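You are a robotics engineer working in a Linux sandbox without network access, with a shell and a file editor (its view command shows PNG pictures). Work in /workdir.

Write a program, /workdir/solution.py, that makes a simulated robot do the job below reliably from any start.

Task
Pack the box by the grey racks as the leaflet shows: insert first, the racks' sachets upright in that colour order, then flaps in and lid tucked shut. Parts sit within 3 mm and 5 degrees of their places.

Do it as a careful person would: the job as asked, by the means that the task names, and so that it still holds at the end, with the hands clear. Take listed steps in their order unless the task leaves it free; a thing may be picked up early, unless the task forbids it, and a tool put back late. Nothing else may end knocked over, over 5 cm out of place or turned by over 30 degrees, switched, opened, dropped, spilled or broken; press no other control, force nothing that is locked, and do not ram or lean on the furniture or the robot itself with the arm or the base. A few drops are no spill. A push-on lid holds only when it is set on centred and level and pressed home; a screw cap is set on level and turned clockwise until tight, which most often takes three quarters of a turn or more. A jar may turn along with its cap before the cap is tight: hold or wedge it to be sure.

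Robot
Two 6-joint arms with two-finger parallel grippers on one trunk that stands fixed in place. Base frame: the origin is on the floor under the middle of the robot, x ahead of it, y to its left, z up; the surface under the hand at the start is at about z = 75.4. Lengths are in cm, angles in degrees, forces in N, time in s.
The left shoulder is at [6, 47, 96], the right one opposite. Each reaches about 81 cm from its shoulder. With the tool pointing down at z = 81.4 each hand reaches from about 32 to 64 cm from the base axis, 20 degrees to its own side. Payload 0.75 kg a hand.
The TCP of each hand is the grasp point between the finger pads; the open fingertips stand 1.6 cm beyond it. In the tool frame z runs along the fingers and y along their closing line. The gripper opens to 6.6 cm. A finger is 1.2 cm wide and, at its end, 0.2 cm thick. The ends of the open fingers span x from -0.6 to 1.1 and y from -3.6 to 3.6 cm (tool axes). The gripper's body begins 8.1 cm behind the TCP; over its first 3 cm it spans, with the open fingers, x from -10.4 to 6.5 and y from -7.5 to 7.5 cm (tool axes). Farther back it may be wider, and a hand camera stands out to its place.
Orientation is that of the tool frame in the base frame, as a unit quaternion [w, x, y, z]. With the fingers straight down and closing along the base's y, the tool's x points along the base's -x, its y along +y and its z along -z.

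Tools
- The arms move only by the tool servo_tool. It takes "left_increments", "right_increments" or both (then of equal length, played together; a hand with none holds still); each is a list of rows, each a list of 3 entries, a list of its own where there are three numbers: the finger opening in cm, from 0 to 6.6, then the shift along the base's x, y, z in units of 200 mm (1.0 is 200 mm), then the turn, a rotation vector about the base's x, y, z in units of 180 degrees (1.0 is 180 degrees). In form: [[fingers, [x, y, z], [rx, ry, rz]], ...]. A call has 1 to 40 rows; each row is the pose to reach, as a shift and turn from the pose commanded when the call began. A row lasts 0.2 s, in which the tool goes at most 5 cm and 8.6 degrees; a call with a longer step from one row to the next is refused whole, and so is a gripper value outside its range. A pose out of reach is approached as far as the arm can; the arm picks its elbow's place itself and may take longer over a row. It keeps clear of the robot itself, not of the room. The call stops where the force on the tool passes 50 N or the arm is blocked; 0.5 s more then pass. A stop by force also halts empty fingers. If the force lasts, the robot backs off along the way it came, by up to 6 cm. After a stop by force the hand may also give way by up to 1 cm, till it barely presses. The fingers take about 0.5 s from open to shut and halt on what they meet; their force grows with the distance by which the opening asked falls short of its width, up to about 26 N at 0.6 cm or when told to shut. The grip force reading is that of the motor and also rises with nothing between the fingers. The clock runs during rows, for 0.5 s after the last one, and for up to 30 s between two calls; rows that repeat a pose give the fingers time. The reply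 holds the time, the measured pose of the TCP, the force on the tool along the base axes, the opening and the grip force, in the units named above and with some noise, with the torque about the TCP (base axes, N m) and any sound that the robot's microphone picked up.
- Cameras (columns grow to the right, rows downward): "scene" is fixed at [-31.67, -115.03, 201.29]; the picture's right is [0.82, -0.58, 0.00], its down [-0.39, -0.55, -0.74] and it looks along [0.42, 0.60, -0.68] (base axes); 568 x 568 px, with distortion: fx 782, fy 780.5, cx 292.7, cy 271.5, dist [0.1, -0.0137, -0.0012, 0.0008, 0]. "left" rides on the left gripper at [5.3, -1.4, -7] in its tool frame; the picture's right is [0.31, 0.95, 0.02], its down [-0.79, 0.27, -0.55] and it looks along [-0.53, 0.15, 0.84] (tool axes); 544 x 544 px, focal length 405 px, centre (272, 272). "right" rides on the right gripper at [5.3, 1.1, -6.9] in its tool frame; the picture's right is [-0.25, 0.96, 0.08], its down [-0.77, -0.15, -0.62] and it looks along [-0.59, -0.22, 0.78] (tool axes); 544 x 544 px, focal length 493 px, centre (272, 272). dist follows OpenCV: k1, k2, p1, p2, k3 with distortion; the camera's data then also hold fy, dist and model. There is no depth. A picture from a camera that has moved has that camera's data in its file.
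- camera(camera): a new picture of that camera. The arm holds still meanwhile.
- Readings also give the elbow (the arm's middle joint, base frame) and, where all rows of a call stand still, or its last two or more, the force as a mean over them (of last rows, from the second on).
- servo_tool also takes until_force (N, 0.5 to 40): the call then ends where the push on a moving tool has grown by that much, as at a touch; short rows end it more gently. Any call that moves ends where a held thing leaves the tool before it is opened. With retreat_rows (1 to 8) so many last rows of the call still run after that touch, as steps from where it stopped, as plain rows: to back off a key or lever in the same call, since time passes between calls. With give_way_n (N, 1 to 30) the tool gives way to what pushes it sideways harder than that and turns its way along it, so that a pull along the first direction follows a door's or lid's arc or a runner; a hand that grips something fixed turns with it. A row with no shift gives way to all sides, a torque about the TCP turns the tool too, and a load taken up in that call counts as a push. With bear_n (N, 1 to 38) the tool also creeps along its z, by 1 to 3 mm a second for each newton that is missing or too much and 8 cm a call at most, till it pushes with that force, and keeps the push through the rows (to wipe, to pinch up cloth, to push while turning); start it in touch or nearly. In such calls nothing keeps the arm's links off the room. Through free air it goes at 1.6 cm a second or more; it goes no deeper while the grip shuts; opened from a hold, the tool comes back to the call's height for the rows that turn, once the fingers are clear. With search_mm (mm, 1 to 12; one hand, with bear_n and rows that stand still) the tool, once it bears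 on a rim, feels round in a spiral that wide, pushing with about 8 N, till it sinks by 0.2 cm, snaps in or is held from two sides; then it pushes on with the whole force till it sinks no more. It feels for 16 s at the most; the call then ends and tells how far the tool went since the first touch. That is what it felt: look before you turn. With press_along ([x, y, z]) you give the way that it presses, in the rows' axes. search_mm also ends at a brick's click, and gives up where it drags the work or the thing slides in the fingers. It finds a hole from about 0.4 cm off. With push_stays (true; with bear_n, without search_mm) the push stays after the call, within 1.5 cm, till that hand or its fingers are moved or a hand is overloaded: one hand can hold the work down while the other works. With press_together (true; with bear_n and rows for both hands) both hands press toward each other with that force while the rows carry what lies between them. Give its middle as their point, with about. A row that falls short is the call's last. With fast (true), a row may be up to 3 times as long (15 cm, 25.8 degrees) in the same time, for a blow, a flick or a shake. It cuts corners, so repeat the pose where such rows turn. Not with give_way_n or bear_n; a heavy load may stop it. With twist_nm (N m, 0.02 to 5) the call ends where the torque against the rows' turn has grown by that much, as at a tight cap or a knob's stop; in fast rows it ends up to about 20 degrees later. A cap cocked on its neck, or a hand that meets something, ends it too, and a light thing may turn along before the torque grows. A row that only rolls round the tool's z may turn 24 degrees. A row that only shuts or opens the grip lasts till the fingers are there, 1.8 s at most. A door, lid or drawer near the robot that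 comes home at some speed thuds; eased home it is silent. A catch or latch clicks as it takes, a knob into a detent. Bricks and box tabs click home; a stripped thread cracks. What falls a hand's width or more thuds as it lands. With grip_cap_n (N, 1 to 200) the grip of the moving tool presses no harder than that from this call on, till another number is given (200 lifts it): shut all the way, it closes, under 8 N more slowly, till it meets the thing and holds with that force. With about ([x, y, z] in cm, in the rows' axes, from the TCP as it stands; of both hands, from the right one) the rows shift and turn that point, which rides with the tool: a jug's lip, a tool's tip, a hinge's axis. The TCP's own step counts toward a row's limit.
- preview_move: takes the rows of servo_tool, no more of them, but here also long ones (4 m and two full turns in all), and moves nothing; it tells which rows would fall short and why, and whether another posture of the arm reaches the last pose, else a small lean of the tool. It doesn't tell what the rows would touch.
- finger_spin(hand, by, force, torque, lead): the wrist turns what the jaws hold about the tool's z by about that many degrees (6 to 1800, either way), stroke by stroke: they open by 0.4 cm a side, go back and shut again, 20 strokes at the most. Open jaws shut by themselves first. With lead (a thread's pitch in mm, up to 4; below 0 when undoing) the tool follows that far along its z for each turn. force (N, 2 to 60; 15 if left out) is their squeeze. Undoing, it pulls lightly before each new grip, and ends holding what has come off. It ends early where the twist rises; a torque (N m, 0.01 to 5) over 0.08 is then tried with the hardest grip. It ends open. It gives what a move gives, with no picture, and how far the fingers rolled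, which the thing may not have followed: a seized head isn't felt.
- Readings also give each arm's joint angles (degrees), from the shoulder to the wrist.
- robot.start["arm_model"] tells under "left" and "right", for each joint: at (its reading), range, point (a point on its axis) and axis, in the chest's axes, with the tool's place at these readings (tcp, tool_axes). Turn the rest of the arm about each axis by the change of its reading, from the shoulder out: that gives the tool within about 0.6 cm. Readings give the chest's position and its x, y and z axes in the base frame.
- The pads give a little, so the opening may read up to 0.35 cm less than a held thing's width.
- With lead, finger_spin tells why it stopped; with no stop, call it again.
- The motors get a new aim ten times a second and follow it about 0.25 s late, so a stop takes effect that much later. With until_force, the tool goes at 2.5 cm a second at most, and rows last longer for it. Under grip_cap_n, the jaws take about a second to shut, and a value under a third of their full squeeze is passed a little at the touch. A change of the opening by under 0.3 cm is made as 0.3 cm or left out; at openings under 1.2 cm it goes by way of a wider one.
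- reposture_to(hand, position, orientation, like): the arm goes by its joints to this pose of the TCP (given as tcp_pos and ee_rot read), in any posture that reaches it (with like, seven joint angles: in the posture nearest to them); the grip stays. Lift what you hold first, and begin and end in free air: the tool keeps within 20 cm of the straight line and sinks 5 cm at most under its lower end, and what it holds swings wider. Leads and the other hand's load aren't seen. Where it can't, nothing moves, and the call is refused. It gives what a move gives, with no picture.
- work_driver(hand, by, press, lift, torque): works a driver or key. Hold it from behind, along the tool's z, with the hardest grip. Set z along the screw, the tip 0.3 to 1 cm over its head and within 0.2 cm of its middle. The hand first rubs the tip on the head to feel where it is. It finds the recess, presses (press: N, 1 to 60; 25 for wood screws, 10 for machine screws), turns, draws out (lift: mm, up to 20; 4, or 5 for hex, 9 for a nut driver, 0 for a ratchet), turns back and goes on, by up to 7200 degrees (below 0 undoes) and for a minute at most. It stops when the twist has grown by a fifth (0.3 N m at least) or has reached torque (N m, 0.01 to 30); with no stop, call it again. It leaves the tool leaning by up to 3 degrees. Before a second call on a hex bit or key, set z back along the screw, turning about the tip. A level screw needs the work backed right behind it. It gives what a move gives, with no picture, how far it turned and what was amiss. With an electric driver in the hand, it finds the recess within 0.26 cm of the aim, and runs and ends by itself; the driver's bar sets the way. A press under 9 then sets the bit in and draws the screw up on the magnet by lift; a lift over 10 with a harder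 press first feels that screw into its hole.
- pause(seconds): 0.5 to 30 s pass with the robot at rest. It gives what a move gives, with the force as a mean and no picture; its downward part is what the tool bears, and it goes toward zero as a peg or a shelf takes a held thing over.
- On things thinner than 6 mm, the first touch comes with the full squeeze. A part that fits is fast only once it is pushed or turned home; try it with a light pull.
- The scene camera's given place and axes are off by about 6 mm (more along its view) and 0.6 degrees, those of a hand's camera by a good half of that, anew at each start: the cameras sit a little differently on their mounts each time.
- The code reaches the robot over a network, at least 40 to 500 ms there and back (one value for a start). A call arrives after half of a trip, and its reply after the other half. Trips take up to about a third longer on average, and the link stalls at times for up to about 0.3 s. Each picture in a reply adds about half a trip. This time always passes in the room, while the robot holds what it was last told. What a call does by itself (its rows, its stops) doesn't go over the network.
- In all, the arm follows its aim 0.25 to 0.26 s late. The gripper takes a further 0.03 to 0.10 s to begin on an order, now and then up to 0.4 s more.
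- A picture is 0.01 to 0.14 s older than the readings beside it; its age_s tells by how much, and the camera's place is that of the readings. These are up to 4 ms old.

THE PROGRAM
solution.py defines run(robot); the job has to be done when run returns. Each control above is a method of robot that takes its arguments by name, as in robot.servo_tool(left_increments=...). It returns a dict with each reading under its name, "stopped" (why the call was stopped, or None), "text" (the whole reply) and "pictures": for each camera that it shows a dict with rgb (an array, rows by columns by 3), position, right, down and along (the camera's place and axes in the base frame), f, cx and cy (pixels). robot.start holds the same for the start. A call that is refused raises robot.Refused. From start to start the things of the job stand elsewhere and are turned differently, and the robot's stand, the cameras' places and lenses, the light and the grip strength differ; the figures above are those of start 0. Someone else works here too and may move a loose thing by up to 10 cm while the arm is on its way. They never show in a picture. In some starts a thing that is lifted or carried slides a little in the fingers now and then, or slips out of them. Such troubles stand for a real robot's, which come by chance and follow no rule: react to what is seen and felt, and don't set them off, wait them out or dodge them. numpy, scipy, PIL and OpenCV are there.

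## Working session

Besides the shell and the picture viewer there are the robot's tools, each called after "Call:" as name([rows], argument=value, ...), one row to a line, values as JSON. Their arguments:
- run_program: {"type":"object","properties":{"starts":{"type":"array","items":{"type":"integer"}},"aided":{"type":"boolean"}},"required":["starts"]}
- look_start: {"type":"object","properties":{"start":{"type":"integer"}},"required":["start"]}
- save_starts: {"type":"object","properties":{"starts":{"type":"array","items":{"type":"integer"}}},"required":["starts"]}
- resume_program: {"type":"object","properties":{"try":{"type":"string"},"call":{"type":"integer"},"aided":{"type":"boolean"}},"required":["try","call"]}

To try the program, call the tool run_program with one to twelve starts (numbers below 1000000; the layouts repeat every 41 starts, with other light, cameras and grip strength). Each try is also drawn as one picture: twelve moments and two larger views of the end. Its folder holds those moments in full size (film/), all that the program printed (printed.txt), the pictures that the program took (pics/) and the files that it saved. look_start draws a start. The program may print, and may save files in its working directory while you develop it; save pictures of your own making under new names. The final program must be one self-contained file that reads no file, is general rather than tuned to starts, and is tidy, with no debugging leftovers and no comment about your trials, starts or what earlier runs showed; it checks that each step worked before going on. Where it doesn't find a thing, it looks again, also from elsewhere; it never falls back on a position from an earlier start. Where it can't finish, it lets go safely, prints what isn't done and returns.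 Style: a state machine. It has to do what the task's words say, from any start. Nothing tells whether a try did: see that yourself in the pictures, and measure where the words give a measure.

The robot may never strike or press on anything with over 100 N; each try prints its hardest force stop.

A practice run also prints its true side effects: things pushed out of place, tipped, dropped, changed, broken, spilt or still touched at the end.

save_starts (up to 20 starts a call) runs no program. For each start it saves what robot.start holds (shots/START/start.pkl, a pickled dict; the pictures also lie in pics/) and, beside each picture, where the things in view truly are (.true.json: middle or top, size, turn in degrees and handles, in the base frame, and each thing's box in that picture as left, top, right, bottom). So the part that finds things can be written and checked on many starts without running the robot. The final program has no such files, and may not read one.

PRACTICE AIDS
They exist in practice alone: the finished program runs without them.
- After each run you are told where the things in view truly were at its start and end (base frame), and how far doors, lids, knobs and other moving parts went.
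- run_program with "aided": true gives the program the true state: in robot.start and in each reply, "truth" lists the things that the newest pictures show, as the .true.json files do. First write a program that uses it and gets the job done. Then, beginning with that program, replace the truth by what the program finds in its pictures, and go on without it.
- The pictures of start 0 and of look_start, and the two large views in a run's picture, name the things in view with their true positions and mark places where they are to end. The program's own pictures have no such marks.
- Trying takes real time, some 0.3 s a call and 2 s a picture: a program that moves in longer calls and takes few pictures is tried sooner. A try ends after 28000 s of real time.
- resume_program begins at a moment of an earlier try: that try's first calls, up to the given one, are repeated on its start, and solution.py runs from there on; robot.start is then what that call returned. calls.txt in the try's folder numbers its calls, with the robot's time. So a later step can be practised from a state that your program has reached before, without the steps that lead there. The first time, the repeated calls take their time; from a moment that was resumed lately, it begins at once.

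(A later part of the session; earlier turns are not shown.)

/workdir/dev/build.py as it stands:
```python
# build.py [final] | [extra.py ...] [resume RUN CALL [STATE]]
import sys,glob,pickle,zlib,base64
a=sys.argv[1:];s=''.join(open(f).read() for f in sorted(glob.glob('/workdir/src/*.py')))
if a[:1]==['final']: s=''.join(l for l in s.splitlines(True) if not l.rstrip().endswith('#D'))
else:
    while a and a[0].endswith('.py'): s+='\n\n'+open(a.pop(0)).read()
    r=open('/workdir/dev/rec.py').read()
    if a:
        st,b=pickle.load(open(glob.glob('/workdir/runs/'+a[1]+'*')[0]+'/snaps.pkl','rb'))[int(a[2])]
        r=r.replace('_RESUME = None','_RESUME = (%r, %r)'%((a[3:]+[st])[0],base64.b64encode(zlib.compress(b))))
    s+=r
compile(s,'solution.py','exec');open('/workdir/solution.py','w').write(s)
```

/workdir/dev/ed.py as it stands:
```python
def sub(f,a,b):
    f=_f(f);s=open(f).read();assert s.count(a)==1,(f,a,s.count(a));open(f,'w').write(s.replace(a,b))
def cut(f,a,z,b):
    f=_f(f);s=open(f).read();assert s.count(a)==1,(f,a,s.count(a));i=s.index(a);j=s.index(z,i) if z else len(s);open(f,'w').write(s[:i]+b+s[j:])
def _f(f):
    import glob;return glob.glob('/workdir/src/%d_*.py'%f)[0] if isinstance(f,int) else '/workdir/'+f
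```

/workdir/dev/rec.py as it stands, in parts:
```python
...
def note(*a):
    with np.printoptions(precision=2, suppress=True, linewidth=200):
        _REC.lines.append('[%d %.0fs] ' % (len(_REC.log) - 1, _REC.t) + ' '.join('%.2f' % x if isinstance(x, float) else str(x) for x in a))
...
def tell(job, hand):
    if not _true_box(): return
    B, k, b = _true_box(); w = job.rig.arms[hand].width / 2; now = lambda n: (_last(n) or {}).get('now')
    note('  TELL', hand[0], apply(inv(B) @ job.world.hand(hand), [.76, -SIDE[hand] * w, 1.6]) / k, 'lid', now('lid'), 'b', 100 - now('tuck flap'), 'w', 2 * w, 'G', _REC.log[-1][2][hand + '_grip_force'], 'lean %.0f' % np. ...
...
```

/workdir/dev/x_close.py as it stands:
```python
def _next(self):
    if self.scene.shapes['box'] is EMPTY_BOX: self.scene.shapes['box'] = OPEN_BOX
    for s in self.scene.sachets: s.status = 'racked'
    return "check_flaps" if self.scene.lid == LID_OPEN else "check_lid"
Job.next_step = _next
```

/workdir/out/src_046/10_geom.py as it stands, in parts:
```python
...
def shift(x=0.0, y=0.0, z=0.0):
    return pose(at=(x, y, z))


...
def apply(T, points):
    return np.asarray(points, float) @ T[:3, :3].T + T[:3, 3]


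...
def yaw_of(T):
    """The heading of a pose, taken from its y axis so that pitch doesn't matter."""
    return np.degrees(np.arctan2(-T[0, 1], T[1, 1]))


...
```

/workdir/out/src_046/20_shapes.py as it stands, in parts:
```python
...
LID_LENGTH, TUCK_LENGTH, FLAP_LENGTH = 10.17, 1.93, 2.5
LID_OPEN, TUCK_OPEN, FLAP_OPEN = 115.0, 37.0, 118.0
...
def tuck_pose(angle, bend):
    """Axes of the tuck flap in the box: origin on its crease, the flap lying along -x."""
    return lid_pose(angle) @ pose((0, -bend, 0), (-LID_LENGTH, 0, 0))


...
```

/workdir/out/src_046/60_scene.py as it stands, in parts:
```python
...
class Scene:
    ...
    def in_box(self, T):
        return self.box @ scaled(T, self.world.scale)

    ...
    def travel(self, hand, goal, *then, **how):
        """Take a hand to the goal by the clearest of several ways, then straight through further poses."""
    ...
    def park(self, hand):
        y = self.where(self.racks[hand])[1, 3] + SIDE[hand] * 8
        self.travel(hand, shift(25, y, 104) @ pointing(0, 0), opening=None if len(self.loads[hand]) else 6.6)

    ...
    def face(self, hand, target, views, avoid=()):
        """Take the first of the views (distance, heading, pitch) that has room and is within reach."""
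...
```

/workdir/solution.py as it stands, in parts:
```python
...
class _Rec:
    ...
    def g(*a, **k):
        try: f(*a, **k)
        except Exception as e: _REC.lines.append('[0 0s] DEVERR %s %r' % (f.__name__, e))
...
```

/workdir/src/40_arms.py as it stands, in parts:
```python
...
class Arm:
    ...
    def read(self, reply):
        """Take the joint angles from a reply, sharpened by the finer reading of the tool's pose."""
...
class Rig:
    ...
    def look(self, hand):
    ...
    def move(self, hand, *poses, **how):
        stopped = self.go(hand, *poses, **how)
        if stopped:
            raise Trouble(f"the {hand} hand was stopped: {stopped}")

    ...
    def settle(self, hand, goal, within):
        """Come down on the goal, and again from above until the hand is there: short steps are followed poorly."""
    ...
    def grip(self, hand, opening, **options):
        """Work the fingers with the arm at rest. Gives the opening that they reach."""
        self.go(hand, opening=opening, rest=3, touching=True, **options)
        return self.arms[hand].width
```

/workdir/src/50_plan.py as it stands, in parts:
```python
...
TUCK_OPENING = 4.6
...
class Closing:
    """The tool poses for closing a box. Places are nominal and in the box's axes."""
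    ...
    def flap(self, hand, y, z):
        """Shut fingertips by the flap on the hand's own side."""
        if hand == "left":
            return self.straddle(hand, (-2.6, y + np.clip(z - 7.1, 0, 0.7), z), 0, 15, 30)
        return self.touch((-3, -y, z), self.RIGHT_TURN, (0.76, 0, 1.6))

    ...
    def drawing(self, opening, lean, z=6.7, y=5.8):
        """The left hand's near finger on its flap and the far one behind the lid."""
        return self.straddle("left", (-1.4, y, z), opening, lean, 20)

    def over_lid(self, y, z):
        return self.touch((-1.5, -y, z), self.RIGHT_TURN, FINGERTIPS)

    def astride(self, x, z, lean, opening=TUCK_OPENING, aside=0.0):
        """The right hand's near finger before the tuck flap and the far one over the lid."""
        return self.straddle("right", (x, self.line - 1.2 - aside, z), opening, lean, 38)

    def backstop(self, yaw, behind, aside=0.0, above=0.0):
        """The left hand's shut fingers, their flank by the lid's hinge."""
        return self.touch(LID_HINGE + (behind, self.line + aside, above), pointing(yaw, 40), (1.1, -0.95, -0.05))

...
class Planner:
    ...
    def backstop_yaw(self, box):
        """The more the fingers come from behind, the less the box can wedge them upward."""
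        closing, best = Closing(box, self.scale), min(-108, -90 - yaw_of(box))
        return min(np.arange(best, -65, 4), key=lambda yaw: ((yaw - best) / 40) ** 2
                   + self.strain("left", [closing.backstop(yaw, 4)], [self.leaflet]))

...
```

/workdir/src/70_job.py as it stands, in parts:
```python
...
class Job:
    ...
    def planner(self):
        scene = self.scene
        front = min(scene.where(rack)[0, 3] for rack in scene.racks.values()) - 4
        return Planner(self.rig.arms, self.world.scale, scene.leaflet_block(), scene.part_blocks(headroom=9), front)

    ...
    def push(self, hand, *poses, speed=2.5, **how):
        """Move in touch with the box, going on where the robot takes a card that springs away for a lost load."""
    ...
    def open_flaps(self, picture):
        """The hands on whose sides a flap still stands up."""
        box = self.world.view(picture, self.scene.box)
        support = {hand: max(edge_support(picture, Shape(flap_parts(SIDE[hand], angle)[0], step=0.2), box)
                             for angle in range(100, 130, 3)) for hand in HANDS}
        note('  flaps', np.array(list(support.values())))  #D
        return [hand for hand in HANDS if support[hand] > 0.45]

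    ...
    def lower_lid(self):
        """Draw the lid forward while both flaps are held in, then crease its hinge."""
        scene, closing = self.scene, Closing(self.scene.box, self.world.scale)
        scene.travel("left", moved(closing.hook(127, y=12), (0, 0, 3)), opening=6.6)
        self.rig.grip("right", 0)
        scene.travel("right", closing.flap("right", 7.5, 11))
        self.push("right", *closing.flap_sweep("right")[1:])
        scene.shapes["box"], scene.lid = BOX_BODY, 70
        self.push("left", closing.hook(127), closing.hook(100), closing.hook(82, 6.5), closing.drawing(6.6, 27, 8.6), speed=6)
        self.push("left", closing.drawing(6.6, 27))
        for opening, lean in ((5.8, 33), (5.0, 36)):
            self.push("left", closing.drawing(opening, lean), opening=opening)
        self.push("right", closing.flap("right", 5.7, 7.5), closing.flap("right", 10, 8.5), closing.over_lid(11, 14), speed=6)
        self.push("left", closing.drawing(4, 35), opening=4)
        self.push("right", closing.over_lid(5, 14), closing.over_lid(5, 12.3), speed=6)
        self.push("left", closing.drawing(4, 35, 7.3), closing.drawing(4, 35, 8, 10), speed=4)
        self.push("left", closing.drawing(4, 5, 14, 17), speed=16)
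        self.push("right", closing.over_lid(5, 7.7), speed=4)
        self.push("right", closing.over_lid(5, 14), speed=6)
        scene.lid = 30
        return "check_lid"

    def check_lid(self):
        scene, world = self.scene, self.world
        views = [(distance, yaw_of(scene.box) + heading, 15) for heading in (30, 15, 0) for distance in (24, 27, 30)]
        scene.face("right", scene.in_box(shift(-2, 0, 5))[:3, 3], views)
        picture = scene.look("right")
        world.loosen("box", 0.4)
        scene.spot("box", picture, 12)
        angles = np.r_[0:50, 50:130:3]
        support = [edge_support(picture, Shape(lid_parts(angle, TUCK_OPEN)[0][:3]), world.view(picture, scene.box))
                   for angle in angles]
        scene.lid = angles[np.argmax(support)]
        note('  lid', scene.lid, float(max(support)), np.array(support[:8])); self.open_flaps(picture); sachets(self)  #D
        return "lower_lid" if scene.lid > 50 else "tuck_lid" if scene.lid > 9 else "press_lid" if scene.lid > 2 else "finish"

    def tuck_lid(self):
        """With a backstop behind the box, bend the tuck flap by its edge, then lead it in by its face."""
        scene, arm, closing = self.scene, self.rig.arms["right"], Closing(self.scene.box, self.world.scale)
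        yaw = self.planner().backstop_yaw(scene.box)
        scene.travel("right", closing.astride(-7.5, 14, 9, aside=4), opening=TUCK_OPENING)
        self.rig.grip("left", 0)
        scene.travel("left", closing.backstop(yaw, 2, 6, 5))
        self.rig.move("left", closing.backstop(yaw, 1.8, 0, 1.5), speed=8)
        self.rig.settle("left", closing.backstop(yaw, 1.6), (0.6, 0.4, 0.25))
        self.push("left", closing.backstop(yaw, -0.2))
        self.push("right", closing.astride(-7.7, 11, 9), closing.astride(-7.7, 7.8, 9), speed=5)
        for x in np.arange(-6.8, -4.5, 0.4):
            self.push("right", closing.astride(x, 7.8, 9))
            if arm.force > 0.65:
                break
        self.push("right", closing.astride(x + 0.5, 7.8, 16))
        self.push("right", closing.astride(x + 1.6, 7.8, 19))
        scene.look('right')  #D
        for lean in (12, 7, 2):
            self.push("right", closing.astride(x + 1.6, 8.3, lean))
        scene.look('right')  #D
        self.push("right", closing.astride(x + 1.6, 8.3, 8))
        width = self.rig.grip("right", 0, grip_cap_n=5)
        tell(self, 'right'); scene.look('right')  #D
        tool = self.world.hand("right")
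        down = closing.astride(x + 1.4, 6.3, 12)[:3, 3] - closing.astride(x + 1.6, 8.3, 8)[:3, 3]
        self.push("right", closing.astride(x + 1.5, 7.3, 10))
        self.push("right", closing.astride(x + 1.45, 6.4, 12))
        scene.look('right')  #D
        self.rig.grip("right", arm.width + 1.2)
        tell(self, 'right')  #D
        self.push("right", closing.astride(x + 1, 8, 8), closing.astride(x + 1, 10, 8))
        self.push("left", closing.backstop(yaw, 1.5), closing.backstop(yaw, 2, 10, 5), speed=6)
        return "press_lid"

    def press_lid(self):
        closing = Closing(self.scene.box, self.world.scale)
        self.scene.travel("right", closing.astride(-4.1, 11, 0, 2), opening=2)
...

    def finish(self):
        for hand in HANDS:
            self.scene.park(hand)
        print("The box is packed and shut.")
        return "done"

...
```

```bash
cd /workdir && cat > /tmp/e.py <<'E'
exec(open('dev/ed.py').read())
cut(70,'''        self.push("left", closing.drawing(6.6, 27))
''','''        self.push("left", closing.drawing(4, 35, 7.3)''','''        for opening, lean, z in ((6.6, 27, 6.7), (5.8, 33, 6.7), (5, 36, 6.7), (4, 35, 6.6), (4, 35, 6.1)):
            self.push("left", closing.drawing(opening, lean, z), opening=opening)
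        self.push("right", closing.flap("right", 5.7, 7.5), closing.flap("right", 10, 8.5), closing.over_lid(11, 16),
                  closing.over_lid(4.5, 16), closing.over_lid(4.5, 12.3), speed=6)
''')
sub(70,'''        self.push("right", closing.over_lid(5, 7.7), speed=4)
        self.push("right", closing.over_lid(5, 14), speed=6)
''','''        self.push("right", closing.over_lid(4.5, 7.7), speed=4)
        self.push("right", closing.over_lid(4.5, 14), speed=6)
''')
cut(70,'    def tuck_lid(','    def finish(','''    def tuck_lid(self):
        """With a backstop behind the box, bend the tuck flap by its edge, then lead it in by its face."""
        scene, arm, closing = self.scene, self.rig.arms["right"], Closing(self.scene.box, self.world.scale)
        yaw = self.planner().backstop_yaw(scene.box)
        scene.travel("right", closing.astride(-6, 15, 10, aside=4), opening=TUCK_OPENING)
        self.rig.grip("left", 0)
        scene.travel("left", closing.backstop(yaw, 2, 6, 5))
        self.rig.move("left", closing.backstop(yaw, 1.8, 0, 1.5), speed=8)
        self.rig.settle("left", closing.backstop(yaw, 1.6), (0.6, 0.4, 0.25))
        self.push("left", closing.backstop(yaw, -0.2))
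        self.push("right", closing.astride(-7.7, 11, 10), closing.bending(-7.7, scene.lid), speed=5)
        self.push("right", closing.bending(-6.1, scene.lid))
        for x in np.arange(-4.7, -2.9, 0.35):
            self.push("right", closing.bending(x, scene.lid))
            if arm.force > 2.8:
                break
        self.push("right", closing.bending(x - 0.4, scene.lid))
        self.push("right", closing.astride(x - 0.4, 8.4, 0))
        self.push("right", closing.astride(x - 0.4, 8.4, 14))
        self.rig.grip("right", 0, grip_cap_n=5)
        tell(self, 'right')  #D
        self.push("right", closing.astride(x - 0.45, 7.3, 18))  #D
        self.push("right", closing.astride(x - 0.5, 6.3, 22))
        self.rig.grip("right", arm.width + 1.2)
        tell(self, 'right')  #D
        self.push("right", closing.astride(x - 1, 8, 15), closing.astride(x - 1, 10.5, 8), speed=4)
        self.push("left", closing.backstop(yaw, 1.5), closing.backstop(yaw, 2, 10, 5), speed=6)
        return "check_lid"

    def press_lid(self):
        closing = Closing(self.scene.box, self.world.scale)
        self.scene.travel("right", closing.astride(-4.1, 11, 0, 2), opening=2)
        self.push("right", closing.astride(-4.1, 8.5, 0, 2), closing.astride(-4.1, 5.8, 0, 2))
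        self.push("right", closing.astride(-4.1, 11, 0, 2), speed=6)
        return "check_lid"

''')
sub(50,'''    def backstop(self''','''    def bending(self, x, lid):
        """The near finger's pad at the tuck flap's edge; the far finger lets the lid rise as the flap bends."""
        edge = apply(tuck_pose(lid, TUCK_OPEN), [-TUCK_LENGTH, 0, 0])
        return self.astride(x, np.clip(edge[2] - 0.9, 6.9, 8.1), 9.5 + 3.5 * max(x + 6.1, 0))

    def backstop(self''')
sub(50,'(1.1, -0.95, -0.05)','(1.2, -1.15, -0.55)')
sub(70,'''        views = [(distance, yaw_of(scene.box) + heading, 15) for heading in (30, 15, 0) for distance in (24, 27, 30)]
''','''        scene.park("left")
        for hd, p in ((75, 30), (75, 15)):  #D
            try: scene.face("right", scene.in_box(shift(0, 0, 7))[:3, 3], [(d, yaw_of(scene.box) + h, p) for h in (hd, hd - 15, hd - 30) for d in (26, 23, 30)]); scene.look("right")  #D
            except Trouble as e: note('X', e)  #D
        views = [(distance, yaw_of(scene.box) + heading, 15) for heading in (30, 15, 0) for distance in (24, 27, 30)]
''')
sub(70,'''if support[hand] > 0.45]''','''if support[hand] > 0.6]''')
E
python3 /tmp/e.py && python3 dev/build.py dev/x_close.py && cat dev/dry.py | head -50
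```

```text
exec(open('/workdir/dev/lib.py').read())
from multiprocessing import Pool
import time
SHOW=list(map(int,sys.argv[1:]));ORDER=['orange','yellow','green','red','purple']
def one(s):
    t0=time.time();T=truth(s);S=T['sachets']
    if len(S)<10: return None
    st=start(s);arms={h:Arm(st,h) for h in HANDS};b=T['box'];k=b['size'][0]/14;z=b['centre'][2]-3.3*k
    B=pose((0,0,b['yaw']+90),b['centre'][:2]+[z]);I=pose((0,0,wrap(T['insert']['yaw']+90+20,180)-20),T['insert']['centre'][:2]+[z])
    stand=[block(I,[-5,-6.8,0],[5,6.8,12])];moves=[('left',I@shift(z=2.7),shift(z=2.8))];used=set();R=[]
    for h,g in zip(HANDS,(S[:5],S[5:])):
        c=np.array([t['centre'] for t in g]);d=np.median(-np.diff(c,axis=0),0);Rk=pose((0,0,np.degrees(np.arctan2(-d[0],d[1]))),[*c.mean(0)[:2],z]);R.append(Rk)
        l=apply(inv(Rk),c);stand.append(block(Rk,[l[:,0].min()-4.7,-7.8*k,0],[l[:,0].max()+4.7,7.8*k,16]))
        for t,p in zip(g,l):
            slot=2*ORDER.index(NAME[t['name'].split()[0]]);slot+=slot in used;used.add(slot)
            moves.append((h,Rk@shift(p[0],p[1],6.7*k),scaled(box_seat(slot),k)))
    lf=T.get('leaflet') or (survey(s)[2]['leaflet'] if s in SURVEYED else None)
    Lf,kl=(pose((0,0,lf['yaw']+90),lf['centre'][:2]+[z])@shift(-lf['size'][1]/2),lf['size'][0]/42.4) if lf else (shift(*(R[1][:3,3]+[9,-11,0])),1)
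    leaf=block(Lf@rot_y(15),[0,-21.2*kl,0],[4,21.2*kl,30.6*kl])
    P=Planner(arms,k,leaf,stand,min(r[0,3] for r in R)-4)
    r=P.place_for(B,moves,HANDS,1);G=r[1][-1] if r else B
    pc=[P.pitch_for(h,a,G@t,G) for h,a,t in moves]
    sl=min(arms[h].slack_in_reach(tips_at(G@t,0,p[0],-9)) for (h,a,t),p in zip(moves,pc))
    class F: start=st;Refused=RuntimeError
    J=Job(F());W=J.world;Sc=J.scene;W.x[:2]=z,k;W.put('box',G,.1);Sc.known.add('box');Sc.leaflet=True;Sc.leaflet_block=lambda:leaf
    Sc.racks=dict(zip(HANDS,R));Sc.where=lambda T,h=0:T;msgs=[];worst={'j5':0,'jump':0,'apart':99,'margin':99,'wx':99};state=['']
    for h,a in J.rig.arms.items():
        a.mount=shift(5.3,-1.3*SIDE[h],-7);a.joints=J.rig.path(h,[shift(27,SIDE[h]*21,106)@pointing(0,-8)],16)[-1]
    globals().update(note=lambda *a:msgs.append(state[0]+str(a[1:])[:14]) if 'TIGHT' in a[0] else 0,tell=lambda *a:0,sachets=lambda *a:0,edge_support=lambda *a:0)
    def gb(routes,speed=16,opening=None,**kw):
        for h,ps in routes.items():
            a=J.rig.arms[h];p=J.rig.path(h,ps,speed)
            if opening is not None: a.width=opening
            if p is None: raise Trouble('reach '+h+str(apply(inv(G),ps[-1][:3,3])))
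            if s in SHOW: print(state[0],h,'wx %.0f jump %.0f'%(np.abs(np.array(p)[:,4]).min(),np.abs(np.diff([a.joints]+p,axis=0)).max()),p[-1].round())
            for q in p:
                worst['jump']=max(worst['jump'],np.abs(q-a.joints).max());a.joints=q;worst['j5']=max(worst['j5'],abs(q[3]))
                worst['margin']=min(worst['margin'],(q-a.range[:,0]).min(),(a.range[:,1]-q).min());worst['wx']=min(worst['wx'],abs(q[4]))
                u,v=(placed(W.hand(g),Sc.balls(g)) for g in HANDS);d=float((norm(u[:,None,:3]-v[:,:3])-u[:,None,3]-v[:,3]).min())
                if d<worst['apart']: worst['apart']=d;state[1:]=[state[0]]
    J.rig.go_both=gb;Sc.look=lambda h:Sighting(h,J.rig.arms[h].joints,None);Sc.spot=lambda *a:True
    try:
        for state[0] in 'check_flaps fold_flaps check_flaps lower_lid check_lid tuck_lid check_lid press_lid'.split(): getattr(J,state[0])();Sc.lid=Sc.lid or 30
    except Trouble as e: msgs.append(state[0]+' '+str(e))
    if s==0: print(arms['left'].range.T)
    return '%d (%.0f %.0f %.0f) %s %s %s'%(s,*G[:2,3],yaw_of(G),' '.join('%s %.0f'%i for i in worst.items()),state[1][:3],msgs or '')
print(*filter(None,Pool(2).map(one,SHOW or range(40))),sep='\n')
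```

Call:
run_program(starts=[41,49,75,46,74,45,53,80], aided=true)

```text
start 41: the program ran to its end; ended at 422 s after 176 calls; force stops 0; side effects: none; picture: runs/048_start41/film.png
truly, at the start (base frame, cm): variety box middle [42.1, -5.0, 78.7], turned -96.0 degrees; slotted insert middle [48.4, 19.1, 76.7], turned 73.0 degrees; orange sachet middle [34.6, 16.8, 79.1]; orange sachet middle [32.5, -28.4, 79.1]; lemon sachet middle [35.6, 19.8, 79.1]; lemon sachet middle [31.4, -31.3, 79.1]; apple sachet middle [34.8, -22.6, 79.1]; apple sachet middle [33.7, -25.5, 79.1]; berry sachet middle [37.6, 25.7, 79.1]; berry sachet middle [35.9, -19.7, 79.1]; grape sachet middle [33.6, 13.9, 79.1]; grape sachet middle [37.5, 22.4, 79.1]; variety box left dust flap middle [43.1, 2.5, 83.1], turned to 118.0 degrees (shut 0.0, open 150.0); variety box tuck flap middle [51.3, -6.0, 92.4], turned to 62.0 degrees (shut 10.0, open 80.0); variety box lid middle [49.4, -5.8, 86.8], turned to 115.0 degrees (shut 0.0, open 115.0); variety box right dust flap middle [41.5, -12.5, 83.1], turned to 118.0 degrees (shut 0.0, open 150.0)
truly, at the end (base frame, cm): variety box middle [35.5, 0.8, 78.7], turned -98.0 degrees; slotted insert middle [48.4, 19.1, 76.7], turned 73.0 degrees; orange sachet middle [34.6, 16.8, 79.1]; orange sachet middle [32.5, -28.4, 79.1]; lemon sachet middle [35.6, 19.8, 79.1]; lemon sachet middle [31.4, -31.3, 79.1]; apple sachet middle [33.7, -25.5, 79.1]; berry sachet middle [35.9, -19.7, 79.1]; grape sachet middle [33.6, 13.9, 79.1]; grape sachet middle [37.5, 22.4, 79.1]; variety box tuck flap middle [31.1, 1.4, 87.5], turned to 61.5 degrees (shut 10.0, open 80.0); variety box lid middle [36.3, 0.7, 84.9], turned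 to 32.3 degrees (shut 0.0, open 115.0); variety box right dust flap middle [35.0, -5.0, 82.2], turned to 11.8 degrees (shut 0.0, open 150.0); variety box left dust flap middle [36.5, 6.5, 82.2], turned to 11.8 degrees (shut 0.0, open 150.0); sachet rack middle [33.7, -25.5, 76.8], turned -111.0 degrees; sachet rack middle [35.6, 19.8, 76.8], turned -109.0 degrees
truly, parts that move: variety box left dust flap turns from 0 (shut) to 150 (open) degrees: 118 at the start, -0 to 118 on the way, 11.8 at the end; variety box tuck flap turns from 10 (shut) to 80 (open) degrees: 62 at the start, -10.4 to 69.6 on the way, 61.5 at the end; variety box lid turns from 0 (shut) to 115 (open) degrees: 115 at the start, 4.2 to 115.1 on the way, 32.3 at the end; variety box right dust flap turns from 0 (shut) to 150 (open) degrees: 118 at the start, -0 to 118 on the way, 11.8 at the end
giving up in tuck_lid

start 49: the program ran to its end; ended at 350 s after 177 calls; force stops 0; side effects: none; picture: runs/048_start49/film.png
truly, at the start (base frame, cm): variety box middle [43.2, -3.2, 78.6], turned -101.0 degrees; slotted insert middle [49.3, 19.0, 76.6], turned -92.0 degrees; orange sachet middle [37.4, 15.5, 79.1]; orange sachet middle [36.3, 18.7, 79.1]; lemon sachet middle [34.5, -18.6, 79.1]; lemon sachet middle [36.6, 12.5, 79.1]; apple sachet middle [37.9, 24.9, 79.1]; apple sachet middle [34.7, -24.8, 79.1]; berry sachet middle [36.0, 22.0, 79.1]; berry sachet middle [34.6, -21.7, 79.1]; grape sachet middle [34.8, -27.9, 79.1]; grape sachet middle [34.9, -31.1, 79.1]; variety box right dust flap middle [42.0, -10.8, 83.0], turned to 118.0 degrees (shut 0.0, open 150.0); variety box tuck flap middle [52.4, -5.0, 92.3], turned to 62.0 degrees (shut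 10.0, open 80.0); variety box lid middle [50.5, -4.6, 86.8], turned to 115.0 degrees (shut 0.0, open 115.0); sachet rack middle [34.7, -24.8, 76.7], turned -88.0 degrees
truly, at the end (base frame, cm): variety box middle [40.6, -0.3, 78.6], turned -92.0 degrees; slotted insert middle [49.3, 19.0, 76.6], turned -92.0 degrees; orange sachet middle [37.4, 15.5, 79.1]; orange sachet middle [36.3, 18.7, 79.1]; lemon sachet middle [34.5, -18.6, 79.1]; lemon sachet middle [36.6, 12.5, 79.1]; apple sachet middle [37.9, 24.9, 79.1]; apple sachet middle [34.7, -24.8, 79.1]; berry sachet middle [36.0, 22.0, 79.1]; berry sachet middle [34.6, -21.7, 79.1]; grape sachet middle [34.8, -27.9, 79.1]; grape sachet middle [34.9, -31.1, 79.1]; variety box tuck flap middle [36.0, -0.2, 87.1], turned to 61.1 degrees (shut 10.0, open 80.0); variety box lid middle [41.4, -0.4, 84.7], turned to 30.3 degrees (shut 0.0, open 115.0); variety box right dust flap middle [40.7, -6.2, 82.1], turned to 11.0 degrees (shut 0.0, open 150.0); variety box left dust flap middle [41.1, 5.5, 82.1], turned to 11.0 degrees (shut 0.0, open 150.0)
truly, parts that move: variety box right dust flap turns from 0 (shut) to 150 (open) degrees: 118 at the start, -0 to 118 on the way, 11 at the end; variety box tuck flap turns from 10 (shut) to 80 (open) degrees: 62 at the start, -12 to 64.3 on the way, 61.1 at the end; variety box lid turns from 0 (shut) to 115 (open) degrees: 115 at the start, 4.6 to 115.1 on the way, 30.3 at the end; variety box left dust flap turns from 0 (shut) to 150 (open) degrees: 118 at the start, -0 to 118 on the way, 11 at the end
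giving up in tuck_lid

start 75: the program ran to its end; ended at 402 s after 179 calls; force stops 0; side effects: none; picture: runs/048_start75/film.png
truly, at the start (base frame, cm): variety box middle [43.5, -2.7, 78.8], turned -86.0 degrees; slotted insert middle [47.8, 19.9, 76.9], turned -78.0 degrees; orange sachet middle [31.9, -20.9, 79.3]; orange sachet middle [31.6, -14.9, 79.3]; lemon sachet middle [31.4, 8.0, 79.3]; lemon sachet middle [31.2, 11.0, 79.3]; apple sachet middle [31.0, 14.0, 79.3]; apple sachet middle [32.0, -23.9, 79.3]; berry sachet middle [30.9, 17.0, 79.3]; berry sachet middle [32.3, -17.9, 79.3]; grape sachet middle [31.5, 5.0, 79.3]; grape sachet middle [32.4, -11.9, 79.3]; variety box left dust flap middle [43.2, 4.6, 83.1], turned to 118.0 degrees (shut 0.0, open 150.0); sachet rack middle [31.2, 11.0, 77.0], turned -87.0 degrees; variety box tuck flap middle [52.4, -2.1, 92.1], turned to 62.0 degrees (shut 10.0, open 80.0); variety box lid middle [50.6, -2.2, 86.7], turned to 115.0 degrees (shut 0.0, open 115.0)
truly, at the end (base frame, cm): variety box middle [40.7, -2.4, 78.8], turned -96.0 degrees; slotted insert middle [47.8, 19.9, 76.9], turned -78.0 degrees; orange sachet middle [31.9, -20.9, 79.3]; orange sachet middle [31.6, -14.9, 79.3]; lemon sachet middle [29.6, 7.9, 79.3]; lemon sachet middle [31.1, 11.0, 79.3]; apple sachet middle [31.0, 13.9, 79.3]; apple sachet middle [32.0, -23.9, 79.3]; berry sachet middle [30.9, 16.9, 79.3]; berry sachet middle [32.3, -17.9, 79.3]; grape sachet middle [28.6, 4.9, 79.3]; grape sachet middle [32.4, -11.9, 79.3]; sachet rack middle [30.9, 10.9, 77.0], turned -90.0 degrees; sachet rack middle [31.8, -17.9, 77.0], turned -87.0 degrees; leaflet middle [50.2, -34.5, 91.0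], turned -87.0 degrees; variety box left dust flap middle [41.5, 3.2, 82.0], turned to 0.9 degrees (shut 0.0, open 150.0)
truly, parts that move: variety box left dust flap turns from 0 (shut) to 150 (open) degrees: 118 at the start, -0 to 118 on the way, 0.9 at the end; variety box tuck flap turns from 10 (shut) to 80 (open) degrees: 62 at the start, -12 to 80 on the way, 10 at the end; variety box lid turns from 0 (shut) to 115 (open) degrees: 115 at the start, -0 to 115.2 on the way, -0 at the end; variety box right dust flap turns from 0 (shut) to 150 (open) degrees: 118 at the start, -0 to 118 on the way, 0.9 at the end
The box is packed and shut.

start 46: the program ran to its end; ended at 429 s after 178 calls; force stops 0; side effects: none; picture: runs/048_start46/film.png
truly, at the start (base frame, cm): variety box middle [39.1, 8.9, 78.4], turned -103.0 degrees; slotted insert middle [49.8, 29.7, 76.5], turned -96.0 degrees; orange sachet middle [36.3, -18.8, 78.8]; orange sachet middle [38.7, -7.2, 78.8]; lemon sachet middle [38.0, -13.2, 78.8]; lemon sachet middle [38.2, 26.6, 78.8]; apple sachet middle [37.5, 35.4, 78.8]; apple sachet middle [36.6, -15.8, 78.8]; berry sachet middle [38.7, 32.5, 78.8]; berry sachet middle [37.6, 23.5, 78.8]; grape sachet middle [38.0, 29.5, 78.8]; grape sachet middle [38.0, -10.1, 78.8]; variety box right dust flap middle [37.7, 1.8, 82.6], turned to 118.0 degrees (shut 0.0, open 150.0); variety box tuck flap middle [47.7, 6.9, 91.4], turned to 62.0 degrees (shut 10.0, open 80.0); variety box lid middle [45.9, 7.3, 86.1], turned to 115.0 degrees (shut 0.0, open 115.0); sachet rack middle [38.0, 29.5, 76.6], turned -85.0 degrees
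truly, at the end (base frame, cm): variety box middle [41.8, 9.8, 78.4], turned -56.0 degrees; slotted insert middle [49.8, 29.7, 76.5], turned -96.0 degrees; orange sachet middle [36.3, -18.8, 78.8]; orange sachet middle [38.7, -7.2, 78.8]; lemon sachet middle [38.0, -13.2, 78.8]; lemon sachet middle [38.2, 26.6, 78.8]; apple sachet middle [37.5, 35.4, 78.8]; apple sachet middle [36.6, -15.8, 78.8]; berry sachet middle [38.7, 32.5, 78.8]; berry sachet middle [37.6, 23.5, 78.8]; grape sachet middle [38.0, 29.5, 78.8]; grape sachet middle [38.0, -10.1, 78.8]; variety box tuck flap middle [38.2, 7.4, 86.4], turned to 61.5 degrees (shut 10.0, open 80.0); variety box lid middle [42.4, 10.2, 84.1], turned to 30.1 degrees (shut 0.0, open 115.0); variety box right dust flap middle [45.1, 5.3, 81.7], turned to 10.9 degrees (shut 0.0, open 150.0); variety box left dust flap middle [39.0, 14.5, 81.7], turned to 10.9 degrees (shut 0.0, open 150.0)
truly, parts that move: variety box right dust flap turns from 0 (shut) to 150 (open) degrees: 118 at the start, -0 to 118 on the way, 10.9 at the end; variety box tuck flap turns from 10 (shut) to 80 (open) degrees: 62 at the start, -12 to 65.2 on the way, 61.5 at the end; variety box lid turns from 0 (shut) to 115 (open) degrees: 115 at the start, 3.8 to 115.6 on the way, 30.1 at the end; variety box left dust flap turns from 0 (shut) to 150 (open) degrees: 118 at the start, -0 to 118 on the way, 10.9 at the end
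tuck_lid: a place is out of the right hand's reach
giving up in tuck_lid

start 74: the program ran to its end; ended at 381 s after 172 calls; force stops 0; side effects: none; picture: runs/048_start74/film.png
truly, at the start (base frame, cm): variety box middle [49.7, 11.3, 78.7], turned -78.0 degrees; slotted insert middle [53.8, 31.4, 76.8], turned -86.0 degrees; orange sachet middle [38.2, 34.2, 79.2]; orange sachet middle [38.5, -12.3, 79.2]; lemon sachet middle [38.9, 28.2, 79.2]; lemon sachet middle [38.0, -18.4, 79.2]; apple sachet middle [38.5, 37.3, 79.2]; apple sachet middle [38.9, -6.2, 79.2]; berry sachet middle [38.6, 31.2, 79.2]; berry sachet middle [39.7, -9.3, 79.2]; grape sachet middle [40.2, 25.3, 79.2]; grape sachet middle [38.2, -15.3, 79.2]; sachet rack middle [38.5, -12.3, 76.9], turned -94.0 degrees; leaflet middle [57.0, -19.8, 91.3], turned -90.0 degrees; variety box right dust flap middle [51.4, 4.1, 83.1], turned to 118.0 degrees (shut 0.0, open 150.0); variety box left dust flap middle [48.4, 18.7, 83.1], turned to 118.0 degrees (shut 0.0, open 150.0)
truly, at the end (base frame, cm): variety box middle [46.1, 10.1, 78.7], turned -52.0 degrees; slotted insert middle [53.8, 31.4, 76.8], turned -86.0 degrees; orange sachet middle [38.2, 34.2, 79.2]; orange sachet middle [38.5, -12.3, 79.2]; lemon sachet middle [38.9, 28.2, 79.2]; lemon sachet middle [38.0, -18.4, 79.2]; apple sachet middle [38.5, 37.3, 79.2]; apple sachet middle [38.9, -6.2, 79.2]; berry sachet middle [38.6, 31.2, 79.2]; berry sachet middle [39.7, -9.3, 79.2]; grape sachet middle [40.2, 25.3, 79.2]; grape sachet middle [38.2, -15.3, 79.2]; variety box tuck flap middle [42.4, 7.2, 86.5], turned to 61.5 degrees (shut 10.0, open 80.0); variety box lid middle [46.6, 10.5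, 84.5], turned to 27.5 degrees (shut 0.0, open 115.0); variety box right dust flap middle [49.8, 5.8, 82.2], turned to 9.9 degrees (shut 0.0, open 150.0); variety box left dust flap middle [42.8, 14.7, 82.2], turned to 9.9 degrees (shut 0.0, open 150.0)
truly, parts that move: variety box right dust flap turns from 0 (shut) to 150 (open) degrees: 118 at the start, -0 to 118 on the way, 9.9 at the end; variety box left dust flap turns from 0 (shut) to 150 (open) degrees: 118 at the start, -0 to 118 on the way, 9.9 at the end; variety box tuck flap turns from 10 (shut) to 80 (open) degrees: 62 at the start, -12 to 67.5 on the way, 61.5 at the end; variety box lid turns from 0 (shut) to 115 (open) degrees: 115 at the start, 3.2 to 115.1 on the way, 27.5 at the end
tuck_lid: a place is out of the right hand's reach
tuck_lid: a place is out of the right hand's reach
giving up in tuck_lid

start 45: the program ran to its end; ended at 368 s after 180 calls; force stops 0; side effects: none; picture: runs/048_start45/film.png
truly, at the start (base frame, cm): variety box middle [51.4, 3.2, 77.8], turned -66.0 degrees; slotted insert middle [61.7, 22.5, 75.9], turned -82.0 degrees; orange sachet middle [45.3, 19.4, 78.3]; orange sachet middle [46.3, -14.4, 78.3]; lemon sachet middle [49.4, 27.4, 78.3]; lemon sachet middle [48.7, -19.9, 78.3]; apple sachet middle [44.0, 16.7, 78.3]; apple sachet middle [49.9, -22.6, 78.3]; berry sachet middle [46.7, 22.0, 78.3]; berry sachet middle [45.1, -11.6, 78.3]; grape sachet middle [47.8, 24.9, 78.3]; grape sachet middle [47.5, -17.1, 78.3]; sachet rack middle [47.5, -17.1, 76.0], turned -67.0 degrees; variety box right dust flap middle [54.6, -3.4, 82.1], turned to 118.0 degrees (shut 0.0, open 150.0); leaflet middle [64.4, -28.2,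 88.4], turned -81.0 degrees; variety box left dust flap middle [48.6, 10.0, 82.1], turned to 118.0 degrees (shut 0.0, open 150.0)
truly, at the end (base frame, cm): variety box middle [50.1, 5.0, 77.8], turned -68.0 degrees; slotted insert middle [61.7, 22.5, 75.9], turned -82.0 degrees; orange sachet middle [45.3, 19.4, 78.3]; orange sachet middle [46.3, -14.4, 78.3]; lemon sachet middle [49.4, 27.4, 78.3]; lemon sachet middle [48.7, -19.9, 78.3]; apple sachet middle [44.0, 16.7, 78.3]; apple sachet middle [49.9, -22.6, 78.3]; berry sachet middle [46.7, 22.0, 78.3]; berry sachet middle [45.1, -11.6, 78.3]; grape sachet middle [47.8, 24.9, 78.3]; grape sachet middle [47.5, -17.1, 78.3]; variety box tuck flap middle [47.8, 4.1, 88.6], turned to 64.6 degrees (shut 10.0, open 80.0); variety box lid middle [51.7, 5.7, 84.8], turned to 47.7 degrees (shut 0.0, open 115.0); variety box right dust flap middle [52.5, -0.1, 81.4], turned to 19.9 degrees (shut 0.0, open 150.0); variety box left dust flap middle [48.2, 10.3, 81.4], turned to 19.9 degrees (shut 0.0, open 150.0)
truly, parts that move: variety box right dust flap turns from 0 (shut) to 150 (open) degrees: 118 at the start, -0 to 118 on the way, 19.9 at the end; variety box left dust flap turns from 0 (shut) to 150 (open) degrees: 118 at the start, -0 to 118 on the way, 19.9 at the end; variety box tuck flap turns from 10 (shut) to 80 (open) degrees: 62 at the start, 6 to 80 on the way, 64.6 at the end; variety box lid turns from 0 (shut) to 115 (open) degrees: 115 at the start, 6.1 to 115.1 on the way, 47.7 at the end
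tuck_lid: a place is out of the right hand's reach
giving up in tuck_lid

start 53: the program ran to its end; ended at 386 s after 191 calls; force stops 0; side effects: vb box tuck is still touched; vb box lid is still touched; picture: runs/048_start53/film.png
truly, at the start (base frame, cm): variety box middle [50.3, 9.6, 78.5], turned -97.0 degrees; slotted insert middle [55.7, 30.1, 76.6], turned -70.0 degrees; orange sachet middle [40.4, 30.7, 78.9]; orange sachet middle [44.3, -12.6, 78.9]; lemon sachet middle [43.6, -3.3, 78.9]; lemon sachet middle [39.9, 27.7, 78.9]; apple sachet middle [41.6, 36.5, 78.9]; apple sachet middle [45.8, -0.7, 78.9]; berry sachet middle [45.2, -6.6, 78.9]; berry sachet middle [44.4, -9.6, 78.9]; grape sachet middle [42.2, 39.4, 78.9]; grape sachet middle [41.0, 33.6, 78.9]; sachet rack middle [45.2, -6.6, 76.7], turned -99.0 degrees; variety box right dust flap middle [49.7, 2.4, 82.7], turned to 118.0 degrees (shut 0.0, open 150.0); leaflet middle [59.5, -18.7, 89.0], turned -89.0 degrees; variety box left dust flap middle [51.4, 16.8, 82.7], turned to 118.0 degrees (shut 0.0, open 150.0)
truly, at the end (base frame, cm): variety box middle [46.2, 12.9, 78.5], turned -69.0 degrees; slotted insert middle [55.7, 30.1, 76.6], turned -70.0 degrees; orange sachet middle [40.4, 30.7, 78.9]; orange sachet middle [44.3, -12.6, 78.9]; lemon sachet middle [43.6, -3.3, 78.9]; lemon sachet middle [39.9, 27.7, 78.9]; apple sachet middle [41.6, 36.5, 78.9]; apple sachet middle [45.8, -0.7, 78.9]; berry sachet middle [45.2, -6.6, 78.9]; berry sachet middle [44.4, -9.6, 78.9]; grape sachet middle [42.2, 39.4, 78.9]; grape sachet middle [41.0, 33.6, 78.9]; variety box tuck flap middle [42.5, 11.5, 84.9], turned to -9.2 degrees (shut 10.0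, open 80.0); variety box lid middle [46.7, 13.1, 83.8], turned to 24.0 degrees (shut 0.0, open 115.0); variety box right dust flap middle [48.4, 7.8, 81.8], turned to 8.6 degrees (shut 0.0, open 150.0); variety box left dust flap middle [44.5, 18.2, 81.8], turned to 8.6 degrees (shut 0.0, open 150.0)
truly, parts that move: variety box right dust flap turns from 0 (shut) to 150 (open) degrees: 118 at the start, -0 to 118 on the way, 8.6 at the end; variety box left dust flap turns from 0 (shut) to 150 (open) degrees: 118 at the start, -0 to 118 on the way, 8.6 at the end; variety box tuck flap turns from 10 (shut) to 80 (open) degrees: 62 at the start, -12 to 65.7 on the way, -9.2 at the end; variety box lid turns from 0 (shut) to 115 (open) degrees: 115 at the start, 4.1 to 115 on the way, 24 at the end
survey: the right rack can't be found
tuck_lid: a place is out of the right hand's reach
tuck_lid: a place is out of the right hand's reach
tuck_lid: a place is out of the right hand's reach
giving up in recover

start 80: the program ran to its end; ended at 403 s after 177 calls; force stops 0; side effects: none; picture: runs/048_start80/film.png
truly, at the start (base frame, cm): variety box middle [43.9, 11.0, 77.4], turned -92.0 degrees; slotted insert middle [50.3, 31.1, 75.4], turned -80.0 degrees; orange sachet middle [37.5, 26.4, 77.9]; orange sachet middle [35.5, -10.9, 77.9]; lemon sachet middle [36.6, 29.6, 77.9]; lemon sachet middle [35.9, -7.7, 77.9]; apple sachet middle [36.1, 32.7, 77.9]; apple sachet middle [36.7, -1.4, 77.9]; berry sachet middle [38.5, 23.4, 77.9]; berry sachet middle [34.2, 35.6, 77.9]; grape sachet middle [35.2, -14.0, 77.9]; grape sachet middle [36.3, -4.5, 77.9]; variety box right dust flap middle [43.9, 3.3, 82.0], turned to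 118.0 degrees (shut 0.0, open 150.0); variety box tuck flap middle [53.4, 10.8, 91.5], turned to 62.0 degrees (shut 10.0, open 80.0); sachet rack middle [35.9, -7.7, 75.5], turned -97.0 degrees; variety box lid middle [51.5, 10.8, 85.8], turned to 115.0 degrees (shut 0.0, open 115.0)
truly, at the end (base frame, cm): variety box middle [48.8, 14.8, 77.4], turned -68.0 degrees; slotted insert middle [50.3, 31.1, 75.4], turned -80.0 degrees; orange sachet middle [37.5, 26.4, 77.9]; orange sachet middle [35.5, -10.9, 77.9]; lemon sachet middle [36.6, 29.6, 77.9]; lemon sachet middle [35.9, -7.7, 77.9]; apple sachet middle [36.1, 32.7, 77.9]; apple sachet middle [36.7, -1.4, 77.9]; berry sachet middle [38.5, 23.4, 77.9]; berry sachet middle [34.2, 35.6, 77.9]; grape sachet middle [35.2, -14.0, 77.9]; grape sachet middle [36.3, -4.5, 77.9]; variety box tuck flap middle [43.8, 12.8, 84.4], turned to 63.2 degrees (shut 10.0, open 80.0); sachet rack middle [35.9, -7.7, 75.5], turned -97.0 degrees; variety box lid middle [49.2, 15.0, 82.9], turned to 20.6 degrees (shut 0.0, open 115.0); variety box right dust flap middle [51.3, 9.4, 81.0], turned to 7.4 degrees (shut 0.0, open 150.0)
truly, parts that move: variety box right dust flap turns from 0 (shut) to 150 (open) degrees: 118 at the start, -0 to 118 on the way, 7.4 at the end; variety box tuck flap turns from 10 (shut) to 80 (open) degrees: 62 at the start, -12 to 64.6 on the way, 63.2 at the end; variety box lid turns from 0 (shut) to 115 (open) degrees: 115 at the start, 2.2 to 115.1 on the way, 20.6 at the end; variety box left dust flap turns from 0 (shut) to 150 (open) degrees: 118 at the start, -0 to 118 on the way, 7.4 at the end
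tuck_lid: a place is out of the right hand's reach
tuck_lid: a place is out of the right hand's reach
tuck_lid: a place is out of the right hand's reach
giving up in tuck_lid
```

```bash
cd /workdir && for d in runs/048*; do cp solution.py $d/; done; cat > dev/t.py <<'E'
# t.py RUN STATE [nth...] : compact TELL lines of a state
import sys,re
txt=open('/workdir/runs/%s/notes.txt'%sys.argv[1]).read().split('\n');n=0;on=False;want=list(map(int,sys.argv[3:])) or [1]
for l in txt:
    if '] == ' in l:
        on=sys.argv[2] in l;n+=on;on=on and n in want;b0=None
        if on: print(sys.argv[1],l)
    elif on and 'TELL' in l:
        m=re.match(r'\[(\d+).*TELL (\w) \[(.*?)\] lid (\S+) b (\S+) w (\S+) G (\S+) lean (\S+) \[(.*?)\] (\S+) (\S+) .*flaps (\S+) (\S+)',l);g=m.groups()
        p=[float(x) for x in g[2].split()];b=[float(x) for x in g[8].split(',')][:2]+[float(g[9])];b0=b0 or b
        print('%s%s %.1f %.1f %.1f L%.0f b%.0f w%.1f G%.1f l%s'%(g[0],g[1],*p,float(g[3]),float(g[4]),float(g[5]),float(g[6]),g[7]),'B %.1f %.1f %.0f'%tuple(u-v for u,v in zip(b,b0)),'t'+g[10] if g[10]!='0' else '','f%.0f,%.0f'%(float(g[11]),float(g[12])) if 'lower' in sys.argv[2] else '')
    elif on and re.search('TROUBLE|STOPPED|TIGHT',l): print(l[:90])
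E
for s in 41 49 46 80; do python3 dev/t.py 048_start$s tuck_lid; done
```

```text
048_start41 [84 208s] == tuck_lid
90l 5.6 1.0 5.2 L26 b40 w0.0 G23.4 l-0 B 0.0 0.0 0  
91r -7.9 1.4 7.8 L13 b40 w4.8 G0.2 l10 B 0.0 0.0 0  
92r -6.4 1.4 7.6 L14 b40 w4.8 G0.1 l10 B 0.0 0.0 0  
93r -5.3 1.3 7.7 L19 b79 w4.5 G1.6 l14 B 0.2 0.1 -1  
94r -5.0 1.3 7.6 L19 b89 w4.5 G0.6 l15 B 0.2 0.1 -1  
95r -4.5 1.3 7.7 L21 b102 w4.5 G0.9 l17 B 0.2 0.1 -1  
96r -4.2 1.2 7.7 L21 b110 w4.5 G1.4 l18 B 0.2 0.2 -1  
97r -3.8 1.3 7.7 L28 b96 w4.5 G1.0 l19 B 0.2 0.1 -1  
98r -3.4 1.4 7.8 L31 b91 w4.5 G0.7 l21 B 0.2 0.1 -1  
99r -3.5 1.4 8.0 L32 b89 w4.6 G3.1 l18 B 0.1 0.2 -2  
100r -3.4 1.3 9.5 L44 b73 w5.5 G6.3 l2 B 0.1 0.5 -2  
[101 247s] STOPPED stopped in row 7 (right hand): the held thing left the tool; the comman
102r -2.5 1.3 8.4 L40 b100 w4.5 G3.6 l14 B -0.8 0.3 -3  
103r -2.5 1.3 8.4 L40 b100 w4.5 G3.8 l14 B -0.8 0.3 -3  
104r -2.2 1.4 8.0 L37 b107 w4.2 G3.6 l19 B -0.7 0.5 -2  
105r -2.2 1.3 7.1 L29 b106 w4.3 G6.4 l23 B -0.5 0.6 -2 t3 
106r -3.7 1.1 6.3 L26 b43 w5.6 G2.6 l23 B 0.0 0.5 -2  
[107 258s] STOPPED stopped in row 6 (right hand): the held thing left the tool; the comman
108r -3.5 1.0 9.8 L42 b40 w5.4 G0.1 l8 B -1.0 0.5 -2  
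109l 8.2 10.8 8.9 L42 b40 w0.0 G23.7 l-2 B -1.0 0.5 -2  
048_start49 [86 176s] == tuck_lid
92l 6.2 0.5 5.3 L27 b36 w0.0 G20.3 l0 B 0.0 0.0 0  
93r -7.3 1.1 7.8 L12 b36 w4.5 G0.2 l9 B 0.0 0.0 0  
94r -5.8 1.2 7.7 L14 b36 w4.5 G1.1 l10 B 0.0 0.0 0  
95r -4.8 1.1 7.8 L20 b78 w4.5 G1.2 l14 B 0.2 0.2 -1  
96r -4.3 1.2 7.9 L22 b92 w4.5 G0.9 l15 B 0.2 0.2 -1  
97r -4.0 1.2 7.9 L22 b100 w4.5 G0.8 l16 B 0.2 0.2 -1  
98r -3.6 1.2 7.9 L23 b112 w4.5 G1.0 l18 B 0.2 0.2 -1  
99r -3.5 1.2 7.9 L22 b112 w4.6 G1.9 l19 B 0.3 0.2 -1  
100r -3.6 1.2 7.9 L23 b112 w4.6 G1.9 l20 B 0.5 0.4 -1  
101r -3.4 1.4 7.8 L29 b89 w4.5 G1.1 l19 B 0.3 0.1 0  
102r -2.8 1.4 9.8 L41 b88 w4.8 G7.5 l3 B 0.2 0.3 -1 t1 
[103 208s] STOPPED stopped in row 4 (right hand): the held thing left the tool; the comman
104r -3.0 1.4 8.4 L33 b96 w4.6 G1.8 l14 B 0.1 0.1 -1  
105r -2.3 1.4 8.8 L37 b112 w4.0 G3.9 l14 B -0.2 0.1 -1  
106r -2.6 1.4 7.6 L27 b112 w4.0 G6.4 l19 B 0.1 0.2 -1 t3 
107r -2.8 1.3 6.6 L19 b112 w4.2 G7.2 l23 B 0.1 0.2 -1 t3 
108r -3.5 1.4 6.6 L26 b37 w5.4 G0.2 l24 B 0.3 0.1 0  
109r -3.6 1.2 9.3 L38 b39 w5.4 G0.0 l9 B -0.3 -0.4 -2  
110l 8.2 10.9 9.2 L39 b39 w0.0 G20.6 l-1 B -0.4 -0.4 -1  
048_start46 [90 218s] == tuck_lid
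96l 6.4 -3.3 5.3 L31 b39 w0.0 G17.2 l0 B 0.0 0.0 0  
97r -6.5 -3.1 8.2 L16 b39 w4.6 G0.0 l10 B 0.0 0.0 -1  
98r -5.5 -2.8 7.9 L15 b41 w4.6 G1.6 l9 B 0.2 0.1 -1 t3 
99r -4.0 -2.8 8.2 L25 b98 w4.6 G0.6 l15 B 0.3 0.3 -2  
100r -3.7 -2.8 8.0 L24 b105 w4.6 G0.0 l15 B 0.3 0.3 -2  
101r -3.5 -2.8 7.9 L23 b112 w4.7 G1.5 l17 B 0.3 0.4 -2  
102r -3.5 -2.8 7.8 L23 b112 w4.7 G1.8 l18 B 0.5 0.4 -1  
103r -3.4 -2.8 7.8 L22 b112 w4.7 G2.6 l19 B 0.6 0.6 -2 t1 
104r -3.3 -2.8 7.8 L22 b112 w4.8 G3.2 l20 B 0.8 0.9 -4 t1 
105r -3.0 -2.9 8.2 L29 b112 w4.6 G1.3 l20 B 0.6 0.6 -3  
106r -2.8 -3.1 9.2 L35 b112 w4.8 G6.6 l1 B 0.5 0.7 -4 t2 
[107 260s] STOPPED stopped in row 4 (right hand): the held thing left the tool; the comman
108r -2.9 -3.0 7.9 L26 b112 w4.5 G0.8 l13 B 0.6 0.7 -3 t2 
109r -2.8 -3.0 8.2 L28 b112 w4.0 G3.5 l14 B 0.7 0.8 -3 t2 
110r -2.9 -2.9 7.5 L23 b112 w4.0 G3.4 l18 B 0.8 0.8 -2 t3 
111r -2.9 -3.0 6.7 L18 b112 w4.0 G3.3 l23 B 0.8 0.9 -2 t4 
112r -3.5 -2.9 6.6 L18 b98 w5.2 G1.0 l23 B 0.8 0.8 -1 t1 
113r -4.3 -3.0 9.8 L33 b60 w5.2 G0.0 l8 B 0.8 0.8 -2  
114l 6.9 5.4 9.1 L36 b36 w0.0 G17.3 l-1 B 0.4 1.3 3  
048_start80 [90 203s] == tuck_lid
96l 5.9 -2.8 5.0 L21 b39 w0.0 G21.5 l-0 B 0.0 0.0 0  
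97r -7.2 -2.4 7.9 L12 b39 w4.6 G0.1 l9 B 0.0 0.0 0  
98r -6.0 -2.4 7.9 L13 b44 w4.6 G1.0 l10 B 0.2 0.3 -1 t2 
99r -4.6 -2.4 8.0 L21 b97 w4.6 G1.4 l14 B 0.3 0.3 -1  
100r -4.1 -2.4 7.9 L20 b111 w4.6 G1.4 l15 B 0.3 0.3 -1  
101r -4.1 -2.3 7.9 L20 b112 w4.6 G1.7 l16 B 0.4 0.5 -1  
102r -4.1 -2.3 7.8 L19 b112 w4.7 G2.2 l17 B 0.5 0.6 -1  
103r -4.1 -2.4 7.6 L19 b112 w4.7 G2.8 l18 B 0.7 0.8 -2  
104r -4.1 -2.3 7.5 L18 b112 w4.7 G3.5 l20 B 0.8 0.9 -1  
105r -4.1 -2.4 7.5 L18 b112 w4.7 G2.3 l18 B 0.7 0.8 -2  
[105 239s] TROUBLE a place is out of the right hand's reach
```

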